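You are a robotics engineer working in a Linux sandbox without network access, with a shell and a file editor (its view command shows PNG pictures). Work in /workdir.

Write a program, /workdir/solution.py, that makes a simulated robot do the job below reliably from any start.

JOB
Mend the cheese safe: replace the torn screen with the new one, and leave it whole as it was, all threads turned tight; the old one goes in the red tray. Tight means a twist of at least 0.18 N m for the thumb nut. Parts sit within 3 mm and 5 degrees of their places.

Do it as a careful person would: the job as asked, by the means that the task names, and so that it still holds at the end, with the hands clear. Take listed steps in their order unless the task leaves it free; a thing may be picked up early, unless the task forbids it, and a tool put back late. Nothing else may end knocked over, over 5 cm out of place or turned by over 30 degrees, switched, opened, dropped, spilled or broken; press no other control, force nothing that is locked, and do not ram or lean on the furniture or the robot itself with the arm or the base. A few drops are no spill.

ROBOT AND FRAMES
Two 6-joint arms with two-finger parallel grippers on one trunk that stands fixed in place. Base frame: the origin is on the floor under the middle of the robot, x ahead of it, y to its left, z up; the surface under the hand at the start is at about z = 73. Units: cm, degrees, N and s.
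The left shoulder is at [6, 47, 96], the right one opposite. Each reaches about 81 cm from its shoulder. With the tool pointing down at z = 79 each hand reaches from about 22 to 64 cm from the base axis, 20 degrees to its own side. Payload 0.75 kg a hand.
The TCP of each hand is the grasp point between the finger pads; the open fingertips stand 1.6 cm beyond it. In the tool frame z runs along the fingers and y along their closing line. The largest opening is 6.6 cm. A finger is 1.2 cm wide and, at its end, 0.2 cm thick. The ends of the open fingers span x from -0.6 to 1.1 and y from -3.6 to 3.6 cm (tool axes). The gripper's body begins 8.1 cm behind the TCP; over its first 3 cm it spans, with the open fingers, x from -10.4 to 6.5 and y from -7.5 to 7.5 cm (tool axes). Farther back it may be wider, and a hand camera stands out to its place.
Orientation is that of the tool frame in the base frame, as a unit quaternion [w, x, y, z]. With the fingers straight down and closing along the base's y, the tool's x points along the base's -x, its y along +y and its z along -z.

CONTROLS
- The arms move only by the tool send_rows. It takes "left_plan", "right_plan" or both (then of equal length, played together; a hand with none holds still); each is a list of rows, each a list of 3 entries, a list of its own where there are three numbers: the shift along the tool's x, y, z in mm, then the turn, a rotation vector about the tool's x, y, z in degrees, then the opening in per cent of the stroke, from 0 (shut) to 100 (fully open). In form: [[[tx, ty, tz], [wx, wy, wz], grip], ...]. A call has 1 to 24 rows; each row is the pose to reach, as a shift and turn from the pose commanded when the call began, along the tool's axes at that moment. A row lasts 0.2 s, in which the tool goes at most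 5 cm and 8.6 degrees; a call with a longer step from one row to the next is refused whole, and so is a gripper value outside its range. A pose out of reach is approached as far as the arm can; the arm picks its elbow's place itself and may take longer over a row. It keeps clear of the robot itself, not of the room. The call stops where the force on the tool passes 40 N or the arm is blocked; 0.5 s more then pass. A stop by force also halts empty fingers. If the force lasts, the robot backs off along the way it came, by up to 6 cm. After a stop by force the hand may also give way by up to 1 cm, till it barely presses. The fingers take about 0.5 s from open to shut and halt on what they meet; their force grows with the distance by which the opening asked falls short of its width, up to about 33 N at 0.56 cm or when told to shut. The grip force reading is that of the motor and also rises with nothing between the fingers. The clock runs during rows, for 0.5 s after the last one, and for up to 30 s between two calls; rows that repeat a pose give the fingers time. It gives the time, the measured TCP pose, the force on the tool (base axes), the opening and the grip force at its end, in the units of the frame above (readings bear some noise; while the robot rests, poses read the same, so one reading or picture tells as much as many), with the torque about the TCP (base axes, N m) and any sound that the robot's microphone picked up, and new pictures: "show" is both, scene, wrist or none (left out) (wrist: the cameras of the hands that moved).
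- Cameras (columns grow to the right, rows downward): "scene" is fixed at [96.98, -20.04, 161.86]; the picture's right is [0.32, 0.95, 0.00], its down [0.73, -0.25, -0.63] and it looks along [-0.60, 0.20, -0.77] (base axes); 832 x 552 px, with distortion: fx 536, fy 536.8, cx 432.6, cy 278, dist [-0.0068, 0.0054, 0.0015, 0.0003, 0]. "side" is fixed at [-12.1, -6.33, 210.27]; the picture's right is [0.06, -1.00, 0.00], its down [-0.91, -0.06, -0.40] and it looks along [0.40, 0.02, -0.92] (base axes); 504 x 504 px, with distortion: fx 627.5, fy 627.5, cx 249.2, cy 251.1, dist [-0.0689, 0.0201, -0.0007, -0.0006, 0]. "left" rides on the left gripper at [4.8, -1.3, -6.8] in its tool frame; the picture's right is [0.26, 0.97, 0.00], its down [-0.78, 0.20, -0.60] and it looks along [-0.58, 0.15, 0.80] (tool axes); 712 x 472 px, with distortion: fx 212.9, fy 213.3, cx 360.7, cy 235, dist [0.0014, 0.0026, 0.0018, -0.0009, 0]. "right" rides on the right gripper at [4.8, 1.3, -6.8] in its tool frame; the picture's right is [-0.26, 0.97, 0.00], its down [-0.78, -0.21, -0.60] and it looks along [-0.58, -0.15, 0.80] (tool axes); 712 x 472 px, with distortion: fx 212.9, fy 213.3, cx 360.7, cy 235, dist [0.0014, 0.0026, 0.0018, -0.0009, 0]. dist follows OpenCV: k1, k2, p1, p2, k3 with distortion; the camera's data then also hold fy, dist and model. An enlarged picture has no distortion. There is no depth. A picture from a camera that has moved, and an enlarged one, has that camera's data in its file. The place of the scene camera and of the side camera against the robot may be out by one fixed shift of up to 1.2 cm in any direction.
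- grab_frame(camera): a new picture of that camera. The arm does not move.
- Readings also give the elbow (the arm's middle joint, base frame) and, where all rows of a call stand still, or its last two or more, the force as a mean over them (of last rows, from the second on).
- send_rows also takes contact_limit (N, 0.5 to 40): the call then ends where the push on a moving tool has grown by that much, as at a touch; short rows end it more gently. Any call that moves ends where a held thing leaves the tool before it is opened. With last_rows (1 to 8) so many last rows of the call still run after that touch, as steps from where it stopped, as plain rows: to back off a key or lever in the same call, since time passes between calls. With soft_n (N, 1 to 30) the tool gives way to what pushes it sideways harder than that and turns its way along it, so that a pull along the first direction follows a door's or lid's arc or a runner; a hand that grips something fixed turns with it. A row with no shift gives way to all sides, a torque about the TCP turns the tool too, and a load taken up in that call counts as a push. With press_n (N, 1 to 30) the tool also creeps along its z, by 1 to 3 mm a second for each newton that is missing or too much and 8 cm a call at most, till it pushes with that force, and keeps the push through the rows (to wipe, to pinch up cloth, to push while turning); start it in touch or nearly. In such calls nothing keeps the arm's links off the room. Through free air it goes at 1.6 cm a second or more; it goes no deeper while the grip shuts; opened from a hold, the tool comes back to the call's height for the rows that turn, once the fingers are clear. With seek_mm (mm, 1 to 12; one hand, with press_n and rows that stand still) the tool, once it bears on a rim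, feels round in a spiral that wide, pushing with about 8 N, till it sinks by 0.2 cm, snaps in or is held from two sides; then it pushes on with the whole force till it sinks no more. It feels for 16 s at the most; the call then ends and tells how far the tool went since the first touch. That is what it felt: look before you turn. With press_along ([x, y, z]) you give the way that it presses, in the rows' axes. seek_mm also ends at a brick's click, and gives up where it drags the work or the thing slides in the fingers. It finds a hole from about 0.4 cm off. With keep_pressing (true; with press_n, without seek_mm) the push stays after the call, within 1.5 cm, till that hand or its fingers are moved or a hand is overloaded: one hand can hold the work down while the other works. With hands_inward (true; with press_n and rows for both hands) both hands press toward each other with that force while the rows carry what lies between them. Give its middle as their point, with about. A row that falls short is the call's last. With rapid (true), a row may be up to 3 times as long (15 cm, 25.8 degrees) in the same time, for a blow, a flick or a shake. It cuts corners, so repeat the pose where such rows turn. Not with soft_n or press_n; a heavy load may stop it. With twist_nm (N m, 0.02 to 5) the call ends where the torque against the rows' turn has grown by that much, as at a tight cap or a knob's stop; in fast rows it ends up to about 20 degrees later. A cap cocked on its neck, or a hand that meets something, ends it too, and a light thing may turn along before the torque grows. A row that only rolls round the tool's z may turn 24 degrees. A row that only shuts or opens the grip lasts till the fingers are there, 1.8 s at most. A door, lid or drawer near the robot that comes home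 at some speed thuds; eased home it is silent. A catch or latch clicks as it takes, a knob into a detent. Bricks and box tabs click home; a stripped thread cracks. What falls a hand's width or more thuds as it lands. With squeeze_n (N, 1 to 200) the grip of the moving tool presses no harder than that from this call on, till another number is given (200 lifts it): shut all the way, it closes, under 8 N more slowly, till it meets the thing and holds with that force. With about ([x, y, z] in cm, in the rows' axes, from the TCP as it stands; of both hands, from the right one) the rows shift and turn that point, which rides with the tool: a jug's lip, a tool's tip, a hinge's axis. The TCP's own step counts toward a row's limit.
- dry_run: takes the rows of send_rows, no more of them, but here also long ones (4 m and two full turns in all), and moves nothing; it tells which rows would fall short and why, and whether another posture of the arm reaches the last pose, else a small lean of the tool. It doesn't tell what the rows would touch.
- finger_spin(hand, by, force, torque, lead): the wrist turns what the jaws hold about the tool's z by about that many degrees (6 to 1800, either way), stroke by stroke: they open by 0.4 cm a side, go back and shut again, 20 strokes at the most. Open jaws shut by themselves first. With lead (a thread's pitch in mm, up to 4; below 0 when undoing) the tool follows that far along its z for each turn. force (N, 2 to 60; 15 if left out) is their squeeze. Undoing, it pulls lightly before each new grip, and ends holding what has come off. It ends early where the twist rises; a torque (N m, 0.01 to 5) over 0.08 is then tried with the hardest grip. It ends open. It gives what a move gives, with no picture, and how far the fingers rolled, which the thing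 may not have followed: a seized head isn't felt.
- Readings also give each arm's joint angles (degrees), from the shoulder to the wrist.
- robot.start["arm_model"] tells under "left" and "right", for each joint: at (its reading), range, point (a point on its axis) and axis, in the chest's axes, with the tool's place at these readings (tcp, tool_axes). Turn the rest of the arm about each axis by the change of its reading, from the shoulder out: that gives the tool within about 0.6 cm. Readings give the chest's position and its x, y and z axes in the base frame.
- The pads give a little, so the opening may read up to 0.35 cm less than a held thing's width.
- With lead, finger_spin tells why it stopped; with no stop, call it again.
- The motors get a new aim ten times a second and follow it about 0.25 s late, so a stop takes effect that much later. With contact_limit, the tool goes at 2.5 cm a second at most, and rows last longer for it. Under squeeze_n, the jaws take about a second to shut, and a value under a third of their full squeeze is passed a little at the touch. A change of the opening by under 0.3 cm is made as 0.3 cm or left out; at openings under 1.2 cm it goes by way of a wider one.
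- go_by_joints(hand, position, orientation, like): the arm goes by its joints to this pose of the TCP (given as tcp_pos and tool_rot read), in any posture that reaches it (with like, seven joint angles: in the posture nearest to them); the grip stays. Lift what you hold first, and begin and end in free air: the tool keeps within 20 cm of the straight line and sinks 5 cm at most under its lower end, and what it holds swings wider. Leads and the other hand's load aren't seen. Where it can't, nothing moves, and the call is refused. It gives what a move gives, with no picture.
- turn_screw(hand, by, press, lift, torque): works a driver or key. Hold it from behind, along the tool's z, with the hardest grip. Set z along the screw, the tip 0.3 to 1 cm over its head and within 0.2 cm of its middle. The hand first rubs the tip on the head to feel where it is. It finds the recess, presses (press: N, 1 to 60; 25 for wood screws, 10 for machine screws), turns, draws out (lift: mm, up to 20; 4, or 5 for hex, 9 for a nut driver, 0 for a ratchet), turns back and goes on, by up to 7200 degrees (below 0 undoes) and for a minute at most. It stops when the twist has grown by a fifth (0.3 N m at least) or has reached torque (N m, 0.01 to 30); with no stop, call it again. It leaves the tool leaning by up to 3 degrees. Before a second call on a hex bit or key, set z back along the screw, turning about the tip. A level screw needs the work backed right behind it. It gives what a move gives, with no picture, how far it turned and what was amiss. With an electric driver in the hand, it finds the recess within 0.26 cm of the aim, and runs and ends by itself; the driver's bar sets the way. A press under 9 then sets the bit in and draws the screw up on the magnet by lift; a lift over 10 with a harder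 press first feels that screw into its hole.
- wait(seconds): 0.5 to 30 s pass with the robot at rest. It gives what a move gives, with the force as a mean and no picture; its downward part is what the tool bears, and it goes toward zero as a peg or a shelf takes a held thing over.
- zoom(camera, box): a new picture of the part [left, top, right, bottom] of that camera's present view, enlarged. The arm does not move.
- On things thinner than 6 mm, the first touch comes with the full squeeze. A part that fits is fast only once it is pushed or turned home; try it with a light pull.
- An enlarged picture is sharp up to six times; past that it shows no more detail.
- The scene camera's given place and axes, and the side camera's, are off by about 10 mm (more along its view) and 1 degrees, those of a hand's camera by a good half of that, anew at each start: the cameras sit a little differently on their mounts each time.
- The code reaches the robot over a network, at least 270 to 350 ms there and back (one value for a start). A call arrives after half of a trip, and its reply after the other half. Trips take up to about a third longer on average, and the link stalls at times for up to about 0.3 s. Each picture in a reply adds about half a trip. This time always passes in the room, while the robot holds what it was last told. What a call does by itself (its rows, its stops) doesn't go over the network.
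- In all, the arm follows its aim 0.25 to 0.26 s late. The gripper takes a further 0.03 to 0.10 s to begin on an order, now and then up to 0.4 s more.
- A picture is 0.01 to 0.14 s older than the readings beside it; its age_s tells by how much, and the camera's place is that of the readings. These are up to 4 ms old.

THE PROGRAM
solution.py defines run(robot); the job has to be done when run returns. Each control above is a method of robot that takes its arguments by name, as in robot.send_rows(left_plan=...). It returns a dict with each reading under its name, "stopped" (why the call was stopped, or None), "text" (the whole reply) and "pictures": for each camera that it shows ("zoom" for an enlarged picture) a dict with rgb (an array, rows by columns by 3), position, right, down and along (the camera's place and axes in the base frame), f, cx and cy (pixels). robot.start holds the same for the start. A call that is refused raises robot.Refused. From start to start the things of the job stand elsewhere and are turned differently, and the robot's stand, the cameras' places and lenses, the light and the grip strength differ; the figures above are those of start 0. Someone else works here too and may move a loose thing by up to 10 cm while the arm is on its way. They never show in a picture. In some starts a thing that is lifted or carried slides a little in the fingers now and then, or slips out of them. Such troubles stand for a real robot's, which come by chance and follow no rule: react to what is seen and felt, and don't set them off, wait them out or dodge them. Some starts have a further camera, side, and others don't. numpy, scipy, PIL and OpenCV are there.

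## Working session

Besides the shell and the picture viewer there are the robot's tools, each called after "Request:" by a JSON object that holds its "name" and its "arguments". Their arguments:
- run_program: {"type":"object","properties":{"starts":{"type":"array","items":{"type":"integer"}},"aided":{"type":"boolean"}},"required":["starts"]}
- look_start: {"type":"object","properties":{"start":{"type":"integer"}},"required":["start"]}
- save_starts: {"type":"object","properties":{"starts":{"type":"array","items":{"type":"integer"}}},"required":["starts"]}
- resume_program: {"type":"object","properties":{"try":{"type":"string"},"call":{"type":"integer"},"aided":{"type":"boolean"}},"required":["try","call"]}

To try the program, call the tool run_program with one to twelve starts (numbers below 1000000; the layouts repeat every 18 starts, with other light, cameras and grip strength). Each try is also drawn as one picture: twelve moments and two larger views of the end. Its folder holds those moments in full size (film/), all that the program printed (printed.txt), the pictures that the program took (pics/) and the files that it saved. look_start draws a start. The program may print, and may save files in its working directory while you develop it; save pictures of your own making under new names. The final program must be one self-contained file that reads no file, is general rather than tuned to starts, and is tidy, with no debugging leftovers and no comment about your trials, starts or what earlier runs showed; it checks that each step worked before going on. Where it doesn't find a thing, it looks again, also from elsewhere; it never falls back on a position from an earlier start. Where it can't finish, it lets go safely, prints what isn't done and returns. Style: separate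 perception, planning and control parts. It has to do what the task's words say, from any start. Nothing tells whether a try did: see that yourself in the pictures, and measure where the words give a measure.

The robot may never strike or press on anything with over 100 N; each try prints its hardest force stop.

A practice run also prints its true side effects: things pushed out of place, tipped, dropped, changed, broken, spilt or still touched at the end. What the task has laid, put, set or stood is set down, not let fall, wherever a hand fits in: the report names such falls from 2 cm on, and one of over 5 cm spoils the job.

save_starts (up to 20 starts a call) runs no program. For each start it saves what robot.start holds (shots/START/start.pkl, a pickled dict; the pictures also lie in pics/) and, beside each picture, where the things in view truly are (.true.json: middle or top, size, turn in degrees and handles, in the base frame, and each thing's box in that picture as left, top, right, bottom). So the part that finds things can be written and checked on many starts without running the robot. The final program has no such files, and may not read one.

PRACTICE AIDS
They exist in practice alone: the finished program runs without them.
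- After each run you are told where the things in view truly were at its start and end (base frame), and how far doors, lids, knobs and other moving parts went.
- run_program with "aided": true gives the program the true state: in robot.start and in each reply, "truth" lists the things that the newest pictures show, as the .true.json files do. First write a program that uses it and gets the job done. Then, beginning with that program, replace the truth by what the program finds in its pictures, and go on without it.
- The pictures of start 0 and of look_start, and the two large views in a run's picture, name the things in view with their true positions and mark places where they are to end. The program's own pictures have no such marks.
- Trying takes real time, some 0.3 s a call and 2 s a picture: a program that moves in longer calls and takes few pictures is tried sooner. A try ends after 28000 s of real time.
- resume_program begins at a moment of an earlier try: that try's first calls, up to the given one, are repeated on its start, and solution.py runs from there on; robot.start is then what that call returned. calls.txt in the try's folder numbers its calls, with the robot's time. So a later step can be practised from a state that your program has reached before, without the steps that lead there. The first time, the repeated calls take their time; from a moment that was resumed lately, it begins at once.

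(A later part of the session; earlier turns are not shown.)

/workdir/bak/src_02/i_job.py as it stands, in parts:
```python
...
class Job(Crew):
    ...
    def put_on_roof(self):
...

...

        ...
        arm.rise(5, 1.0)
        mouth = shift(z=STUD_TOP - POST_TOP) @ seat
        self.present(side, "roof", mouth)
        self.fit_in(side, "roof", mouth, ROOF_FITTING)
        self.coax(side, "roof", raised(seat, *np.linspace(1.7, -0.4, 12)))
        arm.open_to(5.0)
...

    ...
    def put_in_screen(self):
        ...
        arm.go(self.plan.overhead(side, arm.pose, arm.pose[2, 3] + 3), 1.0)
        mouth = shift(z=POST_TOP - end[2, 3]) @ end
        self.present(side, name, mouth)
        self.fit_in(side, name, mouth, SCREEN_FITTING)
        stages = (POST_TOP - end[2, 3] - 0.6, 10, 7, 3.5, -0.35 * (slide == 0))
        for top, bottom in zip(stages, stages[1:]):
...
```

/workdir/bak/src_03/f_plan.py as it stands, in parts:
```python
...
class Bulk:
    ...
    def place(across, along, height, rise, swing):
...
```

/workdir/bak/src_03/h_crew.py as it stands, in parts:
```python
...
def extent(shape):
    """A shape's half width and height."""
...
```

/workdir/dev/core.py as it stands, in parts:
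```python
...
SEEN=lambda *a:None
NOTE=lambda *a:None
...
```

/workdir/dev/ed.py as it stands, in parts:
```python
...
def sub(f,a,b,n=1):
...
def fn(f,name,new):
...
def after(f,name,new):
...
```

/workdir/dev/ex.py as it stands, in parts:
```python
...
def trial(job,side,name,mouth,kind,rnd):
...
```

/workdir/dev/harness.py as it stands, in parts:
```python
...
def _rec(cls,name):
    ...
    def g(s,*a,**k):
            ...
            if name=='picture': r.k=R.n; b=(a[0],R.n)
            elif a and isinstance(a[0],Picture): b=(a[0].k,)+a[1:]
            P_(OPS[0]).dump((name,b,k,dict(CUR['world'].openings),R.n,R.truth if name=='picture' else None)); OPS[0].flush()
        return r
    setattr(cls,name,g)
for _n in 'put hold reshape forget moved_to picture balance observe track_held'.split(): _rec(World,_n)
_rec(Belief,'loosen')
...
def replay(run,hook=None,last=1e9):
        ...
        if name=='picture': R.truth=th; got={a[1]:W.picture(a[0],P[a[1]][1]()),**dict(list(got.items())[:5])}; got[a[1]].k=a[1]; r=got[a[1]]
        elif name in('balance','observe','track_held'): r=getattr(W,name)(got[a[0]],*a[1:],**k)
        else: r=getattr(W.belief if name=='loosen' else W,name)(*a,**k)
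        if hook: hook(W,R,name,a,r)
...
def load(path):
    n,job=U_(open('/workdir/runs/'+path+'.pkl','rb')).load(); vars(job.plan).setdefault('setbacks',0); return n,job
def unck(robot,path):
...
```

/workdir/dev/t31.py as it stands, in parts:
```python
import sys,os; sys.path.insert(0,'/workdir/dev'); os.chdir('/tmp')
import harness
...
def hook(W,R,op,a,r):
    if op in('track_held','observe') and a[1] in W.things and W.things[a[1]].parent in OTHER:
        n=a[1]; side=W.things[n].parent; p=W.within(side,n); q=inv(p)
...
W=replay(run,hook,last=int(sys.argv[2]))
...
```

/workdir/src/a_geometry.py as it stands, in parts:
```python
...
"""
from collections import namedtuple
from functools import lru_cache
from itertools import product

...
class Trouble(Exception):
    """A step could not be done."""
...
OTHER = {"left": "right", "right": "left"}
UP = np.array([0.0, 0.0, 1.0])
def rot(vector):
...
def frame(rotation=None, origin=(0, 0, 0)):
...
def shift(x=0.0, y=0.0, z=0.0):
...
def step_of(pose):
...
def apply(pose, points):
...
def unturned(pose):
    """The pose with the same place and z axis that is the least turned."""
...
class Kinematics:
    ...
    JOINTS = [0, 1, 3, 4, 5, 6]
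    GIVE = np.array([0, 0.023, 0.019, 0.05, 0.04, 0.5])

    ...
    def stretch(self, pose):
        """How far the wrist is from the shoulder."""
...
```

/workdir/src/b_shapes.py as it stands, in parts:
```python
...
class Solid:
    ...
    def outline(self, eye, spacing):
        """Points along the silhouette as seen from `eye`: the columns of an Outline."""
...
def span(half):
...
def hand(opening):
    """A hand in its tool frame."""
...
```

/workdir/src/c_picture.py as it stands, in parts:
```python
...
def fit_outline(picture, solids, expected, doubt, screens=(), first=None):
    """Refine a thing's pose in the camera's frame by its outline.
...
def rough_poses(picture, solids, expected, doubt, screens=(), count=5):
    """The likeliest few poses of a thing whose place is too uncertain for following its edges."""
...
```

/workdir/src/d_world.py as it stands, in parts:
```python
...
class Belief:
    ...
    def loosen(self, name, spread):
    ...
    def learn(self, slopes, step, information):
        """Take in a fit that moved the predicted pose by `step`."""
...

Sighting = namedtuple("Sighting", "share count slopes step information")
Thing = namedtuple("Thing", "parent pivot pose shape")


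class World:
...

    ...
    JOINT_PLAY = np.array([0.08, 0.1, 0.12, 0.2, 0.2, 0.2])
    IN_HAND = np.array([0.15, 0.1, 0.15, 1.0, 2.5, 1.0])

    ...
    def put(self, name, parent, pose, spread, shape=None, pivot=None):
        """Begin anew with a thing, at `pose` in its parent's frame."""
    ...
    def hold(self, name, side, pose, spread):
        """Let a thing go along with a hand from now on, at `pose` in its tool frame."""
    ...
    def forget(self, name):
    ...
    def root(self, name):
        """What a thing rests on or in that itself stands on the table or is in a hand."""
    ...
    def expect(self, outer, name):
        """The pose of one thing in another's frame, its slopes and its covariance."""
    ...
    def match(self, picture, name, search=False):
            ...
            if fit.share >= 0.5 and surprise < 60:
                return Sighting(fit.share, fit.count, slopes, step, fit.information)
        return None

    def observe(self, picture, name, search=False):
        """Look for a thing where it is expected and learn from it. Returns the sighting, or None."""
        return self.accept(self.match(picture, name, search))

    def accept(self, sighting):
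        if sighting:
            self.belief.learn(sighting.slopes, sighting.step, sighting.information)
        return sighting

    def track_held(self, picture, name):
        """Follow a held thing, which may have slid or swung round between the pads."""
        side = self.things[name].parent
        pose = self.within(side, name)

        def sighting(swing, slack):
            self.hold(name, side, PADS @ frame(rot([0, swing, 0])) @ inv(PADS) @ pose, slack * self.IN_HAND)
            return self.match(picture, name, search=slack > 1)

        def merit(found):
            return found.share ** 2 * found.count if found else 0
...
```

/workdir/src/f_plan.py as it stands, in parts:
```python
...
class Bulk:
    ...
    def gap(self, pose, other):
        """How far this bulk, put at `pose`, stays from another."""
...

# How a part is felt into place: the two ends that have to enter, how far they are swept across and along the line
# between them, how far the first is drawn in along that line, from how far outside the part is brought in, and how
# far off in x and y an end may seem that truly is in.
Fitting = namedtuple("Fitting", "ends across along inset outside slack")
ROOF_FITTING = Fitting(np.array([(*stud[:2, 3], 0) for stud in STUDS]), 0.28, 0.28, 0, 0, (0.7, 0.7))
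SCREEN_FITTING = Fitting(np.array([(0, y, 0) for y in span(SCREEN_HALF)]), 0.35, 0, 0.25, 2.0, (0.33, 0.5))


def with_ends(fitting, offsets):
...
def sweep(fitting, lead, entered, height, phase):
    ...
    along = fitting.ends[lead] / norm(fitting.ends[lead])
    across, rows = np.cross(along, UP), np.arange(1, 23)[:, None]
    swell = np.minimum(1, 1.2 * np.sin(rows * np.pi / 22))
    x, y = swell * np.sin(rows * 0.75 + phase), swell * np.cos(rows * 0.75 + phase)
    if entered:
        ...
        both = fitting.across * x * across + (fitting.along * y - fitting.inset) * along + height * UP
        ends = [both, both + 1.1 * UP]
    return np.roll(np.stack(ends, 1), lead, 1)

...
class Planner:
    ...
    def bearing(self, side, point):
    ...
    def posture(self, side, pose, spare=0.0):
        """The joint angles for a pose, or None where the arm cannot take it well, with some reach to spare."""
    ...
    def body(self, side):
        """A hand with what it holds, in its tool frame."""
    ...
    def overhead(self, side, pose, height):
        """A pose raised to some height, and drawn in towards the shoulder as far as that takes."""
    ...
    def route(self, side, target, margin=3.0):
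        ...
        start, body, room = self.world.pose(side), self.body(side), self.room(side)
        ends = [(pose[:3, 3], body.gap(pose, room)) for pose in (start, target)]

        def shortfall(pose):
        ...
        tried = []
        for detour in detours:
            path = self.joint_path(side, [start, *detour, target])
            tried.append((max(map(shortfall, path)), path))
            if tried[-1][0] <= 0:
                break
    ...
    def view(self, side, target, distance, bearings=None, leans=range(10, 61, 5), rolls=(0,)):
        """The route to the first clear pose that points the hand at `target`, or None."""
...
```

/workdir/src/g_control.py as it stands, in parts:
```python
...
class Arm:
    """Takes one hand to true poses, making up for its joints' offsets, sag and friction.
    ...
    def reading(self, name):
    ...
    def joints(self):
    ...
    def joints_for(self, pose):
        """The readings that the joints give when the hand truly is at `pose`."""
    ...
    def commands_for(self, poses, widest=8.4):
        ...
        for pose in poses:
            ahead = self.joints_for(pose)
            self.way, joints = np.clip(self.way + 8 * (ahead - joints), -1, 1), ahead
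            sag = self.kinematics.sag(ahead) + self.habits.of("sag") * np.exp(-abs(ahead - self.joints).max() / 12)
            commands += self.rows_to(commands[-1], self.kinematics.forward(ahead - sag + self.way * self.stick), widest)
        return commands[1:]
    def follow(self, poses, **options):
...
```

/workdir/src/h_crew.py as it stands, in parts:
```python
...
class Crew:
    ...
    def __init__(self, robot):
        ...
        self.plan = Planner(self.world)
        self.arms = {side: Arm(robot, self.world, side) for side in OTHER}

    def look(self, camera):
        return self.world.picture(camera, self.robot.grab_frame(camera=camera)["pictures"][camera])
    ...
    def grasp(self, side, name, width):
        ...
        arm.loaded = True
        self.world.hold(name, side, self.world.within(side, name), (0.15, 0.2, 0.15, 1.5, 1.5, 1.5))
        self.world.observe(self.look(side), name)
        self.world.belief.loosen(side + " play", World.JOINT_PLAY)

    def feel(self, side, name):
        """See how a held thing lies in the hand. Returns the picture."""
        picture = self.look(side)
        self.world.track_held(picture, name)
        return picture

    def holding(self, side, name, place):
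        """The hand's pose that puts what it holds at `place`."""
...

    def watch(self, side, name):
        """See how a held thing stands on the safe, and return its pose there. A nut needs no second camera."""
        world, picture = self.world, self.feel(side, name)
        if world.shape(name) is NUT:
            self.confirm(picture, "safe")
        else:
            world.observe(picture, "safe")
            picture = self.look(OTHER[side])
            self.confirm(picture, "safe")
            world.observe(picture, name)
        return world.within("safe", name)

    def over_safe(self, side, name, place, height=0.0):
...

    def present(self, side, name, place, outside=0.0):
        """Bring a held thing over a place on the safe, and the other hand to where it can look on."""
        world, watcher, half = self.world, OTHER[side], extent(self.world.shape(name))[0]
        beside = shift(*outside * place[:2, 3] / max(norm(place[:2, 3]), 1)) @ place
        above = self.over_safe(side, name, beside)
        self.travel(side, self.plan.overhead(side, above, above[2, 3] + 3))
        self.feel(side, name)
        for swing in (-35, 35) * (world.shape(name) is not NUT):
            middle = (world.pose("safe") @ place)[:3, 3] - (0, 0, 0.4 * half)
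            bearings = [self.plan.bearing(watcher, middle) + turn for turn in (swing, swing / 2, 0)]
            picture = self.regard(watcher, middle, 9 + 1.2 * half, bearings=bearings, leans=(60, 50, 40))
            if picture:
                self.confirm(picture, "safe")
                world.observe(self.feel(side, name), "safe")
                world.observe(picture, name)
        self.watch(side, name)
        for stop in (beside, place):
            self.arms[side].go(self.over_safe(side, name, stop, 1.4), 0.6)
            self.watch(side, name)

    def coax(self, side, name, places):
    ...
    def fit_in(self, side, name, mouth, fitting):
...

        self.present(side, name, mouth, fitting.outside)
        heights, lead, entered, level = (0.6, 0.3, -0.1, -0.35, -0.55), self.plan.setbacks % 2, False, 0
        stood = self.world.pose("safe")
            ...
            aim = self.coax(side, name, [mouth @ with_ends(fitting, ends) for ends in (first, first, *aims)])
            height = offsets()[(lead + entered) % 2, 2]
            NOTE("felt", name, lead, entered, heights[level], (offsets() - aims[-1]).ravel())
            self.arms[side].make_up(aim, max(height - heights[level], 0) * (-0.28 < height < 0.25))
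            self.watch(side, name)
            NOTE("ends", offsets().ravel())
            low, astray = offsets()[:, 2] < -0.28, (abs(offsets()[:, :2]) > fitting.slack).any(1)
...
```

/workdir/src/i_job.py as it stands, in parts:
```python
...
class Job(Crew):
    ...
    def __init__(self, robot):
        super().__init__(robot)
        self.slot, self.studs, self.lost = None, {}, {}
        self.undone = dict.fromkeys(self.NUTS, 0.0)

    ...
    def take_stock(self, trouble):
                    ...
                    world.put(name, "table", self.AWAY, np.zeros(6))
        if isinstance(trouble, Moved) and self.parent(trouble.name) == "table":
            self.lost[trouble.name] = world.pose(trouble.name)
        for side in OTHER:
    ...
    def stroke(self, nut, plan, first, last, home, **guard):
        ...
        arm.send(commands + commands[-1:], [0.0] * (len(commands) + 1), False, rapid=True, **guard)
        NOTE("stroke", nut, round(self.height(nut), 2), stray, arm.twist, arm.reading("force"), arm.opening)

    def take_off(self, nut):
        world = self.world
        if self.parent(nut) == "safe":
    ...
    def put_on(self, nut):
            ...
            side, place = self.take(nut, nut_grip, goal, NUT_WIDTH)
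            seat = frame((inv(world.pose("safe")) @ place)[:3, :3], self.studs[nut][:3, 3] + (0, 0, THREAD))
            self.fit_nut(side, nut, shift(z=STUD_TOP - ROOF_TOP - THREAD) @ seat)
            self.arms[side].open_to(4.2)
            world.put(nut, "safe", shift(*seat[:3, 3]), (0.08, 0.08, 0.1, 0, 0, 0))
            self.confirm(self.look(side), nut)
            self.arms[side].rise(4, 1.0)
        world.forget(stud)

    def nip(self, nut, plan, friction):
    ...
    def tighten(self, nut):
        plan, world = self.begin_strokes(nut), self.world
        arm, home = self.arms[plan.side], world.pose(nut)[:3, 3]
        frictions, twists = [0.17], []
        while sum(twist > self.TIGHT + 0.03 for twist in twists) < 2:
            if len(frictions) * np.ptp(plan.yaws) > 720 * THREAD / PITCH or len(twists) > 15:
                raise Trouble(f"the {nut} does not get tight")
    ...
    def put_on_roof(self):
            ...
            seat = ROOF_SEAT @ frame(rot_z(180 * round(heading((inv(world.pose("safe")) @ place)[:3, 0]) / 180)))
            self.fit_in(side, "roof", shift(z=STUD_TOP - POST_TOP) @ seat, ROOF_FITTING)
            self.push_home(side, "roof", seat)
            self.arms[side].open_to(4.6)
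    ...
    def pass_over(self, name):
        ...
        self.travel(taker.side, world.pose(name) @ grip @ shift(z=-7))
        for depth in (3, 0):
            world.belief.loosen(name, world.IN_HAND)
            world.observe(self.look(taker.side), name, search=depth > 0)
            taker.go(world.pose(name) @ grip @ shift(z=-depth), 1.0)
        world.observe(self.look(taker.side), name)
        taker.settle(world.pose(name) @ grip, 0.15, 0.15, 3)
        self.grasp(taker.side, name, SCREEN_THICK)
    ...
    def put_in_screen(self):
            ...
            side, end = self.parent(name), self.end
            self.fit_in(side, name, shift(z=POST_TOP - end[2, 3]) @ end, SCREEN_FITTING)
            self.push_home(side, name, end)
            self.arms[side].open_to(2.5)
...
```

```bash
cd /workdir; cat > /tmp/e1.py <<'E'
import sys; sys.path.insert(0,'/workdir/dev')
from ed import *
# ---- tracking
sub('d_world.py','IN_HAND = np.array([0.15, 0.1, 0.15, 1.0, 2.5, 1.0])','IN_HAND = np.array([0.15, 0.05, 0.15, 0.6, 2.5, 0.6])\n    SLID = np.array([0.35, 0.05, 0.35, 0.6, 6.0, 0.6])')
sub('d_world.py','''Sighting = namedtuple("Sighting", "share count slopes step information")
Thing = namedtuple("Thing", "parent pivot pose shape")
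''','''Sighting = namedtuple("Sighting", "share count surprise")
Thing = namedtuple("Thing", "parent pivot pose shape")


def between_pads(pose, shape):
    """A held thing's pose in the tool frame, as the pads centre it and square it up."""
    if shape is SCREEN and abs(pose[1, 0]) < 0.7:
        return pose
    axis, kept = (pose[:3, 0], (0, 1, 0)) if shape is SCREEN else (pose[:3, 2], (1, 0, 1))
    pose = PADS @ frame(rot(np.degrees(np.cross(axis, axis * kept / norm(axis * kept))))) @ inv(PADS) @ pose
    return shift(y=-pose[1, 3]) @ pose
''')
fn('d_world.py','match','''
    def observe(self, picture, name, search=False):
        """Look for a thing where it is expected and learn from it. Returns the sighting, or None."""
        camera, solids = picture.camera + " camera", self.shape(name).solids
        expected, slopes, doubt = self.expect(camera, name)
        screens = [(self.within(camera, other), self.shape(other).solids) for other in [*self.things, *self.arms]
                   if other != name and self.shape(other).solids and not (search and self.root(other) == name)]
        guesses = [None] + (rough_poses(picture, solids, expected, doubt, screens) if search else [])
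        fits = [fit_outline(picture, solids, expected, doubt, screens, guess) for guess in guesses]
        fit = max(filter(None, fits), key=lambda fit: fit.share * fit.count, default=None)
        if fit:
            step = step_of(inv(expected) @ fit.pose)
            surprise = step @ np.linalg.solve(doubt + 1e-8 * np.eye(6), step)
            SEEN(picture, name, fit, step, surprise)
            if fit.share >= 0.5 and surprise < 60:
                self.belief.learn(slopes, step, fit.information)
                return Sighting(fit.share, fit.count, surprise)
        return None
''')
s=open('/workdir/src/d_world.py').read()
i=s.index('    def observe(self, picture, name, search=False):',s.index('return Sighting('))
s=s[:i]+'''    def choose(self, name, pictures, guesses, enough=1.0):
        """Settle on the guess at a thing's pose that some pictures bear out best. Returns its sightings.

        Each guess holds the arguments of `put` and tells whether to search round it. The first is favoured, and is
        taken at once if every picture shows more than the share `enough` of its outline.
        """
        before, trials = self.belief, []
        for *guess, search in guesses:
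            self.belief = deepcopy(before)
            self.put(name, *guess)
            seen = [self.observe(picture, name, search) for picture in pictures]
            merit = sum(each.share ** 2 * each.count * np.exp(-each.surprise / 80) for each in seen if each)
            trials.append((merit * (1 if trials else 1.15), self.belief, self.things[name], seen))
            if len(trials) == 1 and all(each and each.share > enough for each in seen):
                break
        _, self.belief, self.things[name], seen = max(trials, key=lambda trial: trial[0])
        return seen

    def track_held(self, name, pictures):
        """Follow a held thing, which may have slid or swung round between the pads."""
        side, shape = self.things[name].parent, self.shape(name)
        pose = inv(PADS) @ between_pads(self.within(side, name), shape)
        ways = [(0, self.IN_HAND), (0, self.SLID)]
        ways += [(way * swing, self.IN_HAND) for swing in (6, 12, 20, 30, 45, 60) for way in (-1, 1)]
        return self.choose(name, pictures, [(side, PADS @ frame(rot([0, swing, 0])) @ pose, spread, shape, PADS,
                                             spread is self.SLID) for swing, spread in ways], 0.65)


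'''
open('/workdir/src/d_world.py','w').write(s)
sub('a_geometry.py','from collections import namedtuple\n','from collections import namedtuple\nfrom copy import deepcopy\n')
# ---- sweeps
sub('f_plan.py','''# How a part is felt into place: the two ends that have to enter, how far they are swept across and along the line
# between them, how far the first is drawn in along that line, from how far outside the part is brought in, and how
# far off in x and y an end may seem that truly is in.
Fitting = namedtuple("Fitting", "ends across along inset outside slack")
ROOF_FITTING = Fitting(np.array([(*stud[:2, 3], 0) for stud in STUDS]), 0.28, 0.28, 0, 0, (0.7, 0.7))
SCREEN_FITTING = Fitting(np.array([(0, y, 0) for y in span(SCREEN_HALF)]), 0.35, 0, 0.25, 2.0, (0.33, 0.5))
''','''# How a part is felt into place: the two ends that have to enter, how far they are swept across and along the line
# between them, how far the first is drawn in along that line, how much higher the second is held meanwhile, and how
# far off in x and y an end may seem that truly is in. A nut's two ends are as good as one.
Fitting = namedtuple("Fitting", "ends across along inset rake slack")
NUT_FITTING = Fitting(np.array([(0, y, 0) for y in span(0.01)]), 0.27, 0.27, 0, 0, (0.45, 0.45))
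ROOF_FITTING = Fitting(np.array([(*stud[:2, 3], 0) for stud in STUDS]), 0.28, 0.28, 0, 1.1, (0.7, 0.7))
SCREEN_FITTING = Fitting(np.array([(0, y, 0) for y in span(SCREEN_HALF)]), 0.35, 0, 0.22, 1.1, (0.33, 0.55))
''')
sub('f_plan.py','''    across, rows = np.cross(along, UP), np.arange(1, 23)[:, None]
    swell = np.minimum(1, 1.2 * np.sin(rows * np.pi / 22))
    x, y = swell * np.sin(rows * 0.75 + phase), swell * np.cos(rows * 0.75 + phase)''','''    across, rows = np.cross(along, UP), np.minimum(np.arange(1, 23), 20)[:, None]
    swell = np.minimum(1, 1.2 * np.sin(rows * np.pi / 20))
    x, y = swell * np.sin(rows * 0.8 + phase), swell * np.cos(rows * 0.8 + phase)''')
sub('f_plan.py','ends = [both, both + 1.1 * UP]','ends = [both, both + fitting.rake * UP]')
# ---- wrist guard
after('a_geometry.py','stretch','''
    def manages(self, pose, joints):
        """Whether a pose, with its posture, is within reach and keeps the wrist from turning over."""
        within = (joints > self.limits[:, 0] + 1) & (joints < self.limits[:, 1] - 1)
        return within.all() and joints[4] > 8 and abs(joints[3]) < 125 and self.stretch(pose) < self.FULL_STRETCH
''')
sub('a_geometry.py','    GIVE = np.array','    FULL_STRETCH = 61.0\n    GIVE = np.array')
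sub('g_control.py','''            ahead = self.joints_for(pose)
''','''            ahead = self.joints_for(pose)
            if not self.kinematics.manages(pose, ahead):
                raise Trouble(f"the {self.side} arm cannot take the pose that is needed")
''')
fn('g_control.py','press','')
sub('f_plan.py','''        for detour in detours:
            path =''','''        for detour in detours:
            if not all(arm.manages(stop, arm.posture(stop) - (0, 0, 0, 0, 4, 0)) for stop in detour):
                continue
            path =''')
sub('f_plan.py','''        ends = [(pose[:3, 3], body.gap(pose, room)) for pose in (start, target)]
''','''        arm, ends = self.world.arms[side], [(pose[:3, 3], body.gap(pose, room)) for pose in (start, target)]
''')
# ---- crew
fn('h_crew.py','feel','''
    def feel(self, side, name):
        """See how a held thing lies in the hand. Returns the picture."""
        picture = self.look(side)
        self.world.track_held(name, [picture])
        return picture
''')
fn('h_crew.py','watch','''
    def watch(self, side, name):
        """See how a held thing stands on the safe, and return its pose there."""
        world, pictures = self.world, [self.look(camera) for camera in (side, *self.watchers)]
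        for picture in pictures[:-1]:
            world.observe(picture, "safe")
        self.confirm(pictures[-1], "safe")
        world.track_held(name, pictures)
        for picture in pictures * (name + " stud" in world.things):
            world.observe(picture, name + " stud")
        return world.within("safe", name)
''')
fn('h_crew.py','present','''
    def present(self, side, name, place, outside=0.0):
        """Bring a held thing over a place on the safe, and the other hand to where it can look on."""
        world, watcher, half = self.world, OTHER[side], max(extent(self.world.shape(name))[0], 4)
        beside = shift(*outside * place[:2, 3] / max(norm(place[:2, 3]), 1)) @ place
        above, self.watchers = self.over_safe(side, name, beside), []
        self.travel(side, self.plan.overhead(side, above, above[2, 3] + 3))
        self.feel(side, name)
        for swing in (-35, 35):
            middle = (world.pose("safe") @ place)[:3, 3] - (0, 0, 0.4 * half)
            bearings = [self.plan.bearing(watcher, middle) + turn for turn in (swing, swing / 2, 0)]
            path = self.plan.view(watcher, middle, 9 + 1.2 * half, bearings, (60, 50, 40))
            if path:
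                self.arms[watcher].follow(path)
                self.watchers = [watcher]
                self.watch(side, name)
        for stop in (beside, place)[not outside:]:
            self.arms[side].go(self.over_safe(side, name, stop, 1.4), 0.6)
            self.watch(side, name)
''')
fn('h_crew.py','fit_nut','')
sub('h_crew.py','''        self.present(side, name, mouth, fitting.outside)
''','')
sub('h_crew.py','''            height = offsets()[(lead + entered) % 2, 2]
            NOTE("felt", name, lead, entered, heights[level], (offsets() - aims[-1]).ravel())
            self.arms[side].make_up(aim, max(height - heights[level], 0) * (-0.28 < height < 0.25))
            self.watch(side, name)
''','''            self.watch(side, name)
            height = offsets()[(lead + entered) % 2, 2]
            NOTE("felt", name, lead, entered, heights[level], (offsets() - aims[-1]).ravel())
            self.arms[side].make_up(aim, max(height - heights[level], 0) * (-0.28 < height < 0.25))
''')
sub('h_crew.py','''        self.arms = {side: Arm(robot, self.world, side) for side in OTHER}
''','''        self.arms = {side: Arm(robot, self.world, side) for side in OTHER}
        self.watchers = []
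''')
sub('h_crew.py','''        self.world.hold(name, side, self.world.within(side, name), (0.15, 0.2, 0.15, 1.5, 1.5, 1.5))
''','''        self.world.hold(name, side, self.world.within(side, name), (0.15, 0.2, 0.15, 1.5, 1.5, 1.5))
''')
sub('i_job.py','''            self.fit_in(side, "roof", shift(z=STUD_TOP - POST_TOP) @ seat, ROOF_FITTING)
''','''            mouth = shift(z=STUD_TOP - POST_TOP) @ seat
            self.present(side, "roof", mouth)
            self.fit_in(side, "roof", mouth, ROOF_FITTING)
''')
sub('i_job.py','''            self.fit_in(side, name, shift(z=POST_TOP - end[2, 3]) @ end, SCREEN_FITTING)
''','''            mouth = shift(z=POST_TOP - end[2, 3]) @ end
            self.present(side, name, mouth, 2.0)
            self.fit_in(side, name, mouth, SCREEN_FITTING)
''')
sub('i_job.py','''            seat = frame((inv(world.pose("safe")) @ place)[:3, :3], self.studs[nut][:3, 3] + (0, 0, THREAD))
            self.fit_nut(side, nut, shift(z=STUD_TOP - ROOF_TOP - THREAD) @ seat)
            self.arms[side].open_to(4.2)
            world.put(nut, "safe", shift(*seat[:3, 3]), (0.08, 0.08, 0.1, 0, 0, 0))
            self.confirm(self.look(side), nut)
            self.arms[side].rise(4, 1.0)
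        world.forget(stud)
''','''            turn = (inv(world.pose("safe")) @ place)[:3, :3]

            def over_stud(height):
                return frame(turn, apply(world.within("safe", stud), (0, 0, height)))

            self.present(side, nut, over_stud(STUD_TOP - ROOF_TOP))
            self.fit_in(side, nut, over_stud(STUD_TOP - ROOF_TOP), NUT_FITTING)
            self.push_home(side, nut, over_stud(THREAD))
            self.arms[side].open_to(4.2)
            world.put(nut, "safe", unturned(over_stud(THREAD)), (0.08, 0.08, 0.1, 0, 0, 0))
            self.arms[side].rise(4, 1.0)
            if not world.observe(self.look(side), nut):
                raise Moved(nut)
        world.forget(stud)
''')
sub('i_job.py','''        self.slot, self.studs, self.lost = None, {}, {}
''','''        self.slot, self.end, self.studs, self.lost = None, None, {}, {}
''')
sub('i_job.py','''        if isinstance(trouble, Moved) and self.parent(trouble.name) == "table":
''','''        if isinstance(trouble, Moved) and self.parent(trouble.name) not in OTHER:
''')
sub('i_job.py','''        plan, world = self.begin_strokes(nut), self.world
        arm, home = self.arms[plan.side], world.pose(nut)[:3, 3]
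        frictions, twists = [0.17], []
        while sum(twist > self.TIGHT + 0.03 for twist in twists) < 2:
''','''        self.put_on(nut)
        plan, world = self.begin_strokes(nut), self.world
        arm, home = self.arms[plan.side], world.pose(nut)[:3, 3]
        frictions, twists = [0.17], []
        while sum(twist > self.TIGHT + (0.08 if len(twists) < 4 else 0.03) for twist in twists) < 2:
''')
sub('i_job.py','''        NOTE("stroke", nut, round(self.height(nut), 2), stray, arm.twist, arm.reading("force"), arm.opening)
''','''        NOTE("stroke", nut, round(self.height(nut), 2), stray, arm.twist, arm.reading("force"), arm.opening)
        if arm.opening < NUT_WIDTH / 2:
            raise Moved(nut)
''')
# handover: no loosening while nothing touches the screen
sub('i_job.py','''        for depth in (3, 0):
            world.belief.loosen(name, world.IN_HAND)
            world.observe(self.look(taker.side), name, search=depth > 0)
            taker.go(world.pose(name) @ grip @ shift(z=-depth), 1.0)
        world.observe(self.look(taker.side), name)
''','''        world.track_held(name, [self.look(side) for side in (giver.side, taker.side, "scene")])
        for depth in (3, 0):
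            taker.go(world.pose(name) @ grip @ shift(z=-depth), 1.0)
            world.observe(self.look(taker.side), name)
''')
E
python /tmp/e1.py && python - <<'E'
s=open('/workdir/dev/harness.py').read()
s=s.replace("""            elif a and isinstance(a[0],Picture): b=(a[0].k,)+a[1:]
""","""            elif a and isinstance(a[0],Picture): b=(a[0].k,)+a[1:]
            elif name in('track_held','choose'): b=(a[0],[p.k for p in a[1]])+a[2:]
""").replace("observe track_held'.split()","observe track_held choose'.split()")
s=s.replace("""        elif name in('balance','observe','track_held'): r=getattr(W,name)(got[a[0]],*a[1:],**k)
""","""        elif name=='track_held' and isinstance(a[0],int): a=(a[1],[a[0]]); r=W.track_held(a[0],[got[a[1][0]]])
        elif name in('track_held','choose'): r=getattr(W,name)(a[0],[got[i] for i in a[1]],*a[2:],**k)
        elif name in('balance','observe'): r=getattr(W,name)(got[a[0]],*a[1:],**k)
""").replace("vars(job.plan).setdefault('setbacks',0);","vars(job.plan).setdefault('setbacks',0); vars(job).setdefault('watchers',[]);")
open('/workdir/dev/harness.py','w').write(s)
s=open('/workdir/dev/t31.py').read()
s=s.replace("    if op in(","    if op=='track_held': a=(0,a[0]); r=r[0]\n    if op in(")
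open('/workdir/dev/t31.py','w').write(s)
E
python dev/t31.py 028_start8 330 "new screen" | cut -c1-160 | tail -32
```

```text
new screen 277 tra pad [ 0.05  1.07 11.21] y [89.91 -0.05 -0.07] true-bel(tool) [-0.16  0.18  0.3 ] 0.73
new screen 278 obs pad [ 0.02  1.07 11.36] y [89.93 -0.02  0.07] true-bel(tool) [-0.19  0.17  0.16] 0.87
new screen 280 tra pad [ 0.04  1.07 11.21] y [89.92 -0.05 -0.07] true-bel(tool) [-0.05  0.13  0.26] 0.72
new screen 281 obs pad [ 0.01  1.06 11.38] y [89.91 -0.01  0.09] true-bel(tool) [-0.12  0.14  0.1 ] 0.9
new screen 283 tra pad [ 0.04  1.08 11.23] y [89.89 -0.07 -0.09] true-bel(tool) [-0.03  0.17  0.27] 0.75
new screen 284 obs pad [-0.    1.08 11.41] y [89.87 -0.11  0.07] true-bel(tool) [-0.11  0.17  0.11] 0.81
new screen 286 tra pad [ 0.07  1.02 11.08] y [89.78 -0.07 -0.21] true-bel(tool) [-0.13  0.19  0.29] 0.66
new screen 287 obs pad [ 0.01  1.02 11.37] y [89.84 -0.16  0.04] true-bel(tool) [-0.23  0.21  0.05] 0.75
new screen 289 tra pad [ 0.04  1.08 11.22] y [89.99 -0.01  0.  ] true-bel(tool) [-0.02  0.12  0.27] 0.61
new screen 290 obs pad [ 0.    1.09 11.4 ] y [89.79 -0.14  0.17] true-bel(tool) [-0.12  0.15  0.02] 0.7
new screen 292 tra pad [ 0.03  1.11 11.28] y [89.92 -0.06 -0.04] true-bel(tool) [-0.13  0.12  0.17] 0.59
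new screen 293 obs pad [ 0.    1.1  11.38] y [89.86 -0.13  0.05] true-bel(tool) [-0.18  0.14  0.09] 0.69
new screen 295 tra pad [ 0.06  1.03 11.08] y [89.5  -0.16 -0.47] true-bel(tool) [-0.14  0.16  0.31] 0.59
new screen 296 obs pad [ 0.01  1.04 11.38] y [89.65 -0.24 -0.25] true-bel(tool) [-0.21  0.17  0.05] 0.71
new screen 298 tra pad [ 0.04  1.06 11.19] y [89.57 -0.19 -0.39] true-bel(tool) [-0.09  0.12  0.27] 0.61
new screen 299 obs pad [ 0.    1.05 11.39] y [89.65 -0.25 -0.24] true-bel(tool) [-0.17  0.12  0.06] 0.71
new screen 304 tra pad [ 0.04  1.08 11.2 ] y [89.81 -0.04 -0.19] true-bel(tool) [-0.05  0.21  0.2 ] 0.75
new screen 307 tra pad [ 0.05  1.08 11.15] y [89.79 -0.02 -0.21] true-bel(tool) [-0.07  0.23  0.27] 0.75
new screen 307 obs pad [ 0.02  1.07 11.31] y [89.92 -0.06 -0.06] true-bel(tool) [-0.14  0.21  0.07] 0.77
new screen 308 tra pad [ 0.05  1.08 11.18] y [89.82 -0.01 -0.18] true-bel(tool) [-0.04  0.18  0.2 ] 0.75
new screen 309 obs pad [ 0.02  1.07 11.31] y [89.94 -0.03 -0.05] true-bel(tool) [-0.06  0.17  0.07] 0.9
new screen 311 tra pad [ 0.05  1.08 11.17] y [89.84  0.02 -0.16] true-bel(tool) [-0.12  0.13  0.27] 0.76
new screen 312 obs pad [ 0.01  1.07 11.38] y [89.92 -0.07  0.04] true-bel(tool) [-0.18  0.18  0.11] 0.82
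new screen 314 tra pad [ 0.08  1.09 11.13] y [86.31  1.37  3.43] true-bel(tool) [-0.03  0.17  0.31] 0.7
new screen 315 obs pad [ 0.01  1.08 11.32] y [86.1   1.34  3.66] true-bel(tool) [-0.12  0.21  0.16] 0.78
new screen 317 tra pad [ 0.08  1.1  11.13] y [86.98  1.34  2.71] true-bel(tool) [-0.1   0.16  0.43] 0.77
new screen 318 obs pad [ 0.05  1.09 11.2 ] y [86.92  1.18  2.84] true-bel(tool) [ 0.08 -0.    0.3 ] 0.71
new screen 320 tra pad [ 0.1   1.12 11.09] y [86.09  1.54  3.59] true-bel(tool) [0.05 0.06 0.37] 0.71
new screen 321 obs pad [ 0.06  1.11 11.17] y [86.03  1.36  3.73] true-bel(tool) [ 0.2  -0.01  0.22] 0.8
new screen 326 tra pad [ 0.06  1.12 11.16] y [89.65 -0.02  0.34] true-bel(tool) [-0.02  0.12  0.35] 0.77
new screen 330 tra pad [ 0.05  1.12 11.17] y [89.9  -0.07 -0.07] true-bel(tool) [-0.07  0.11  0.34] 0.77
new screen 330 obs pad [ 0.01  1.1  11.4 ] y [89.8  -0.14  0.14] true-bel(tool) [-0.16  0.1   0.16] 0.91
```

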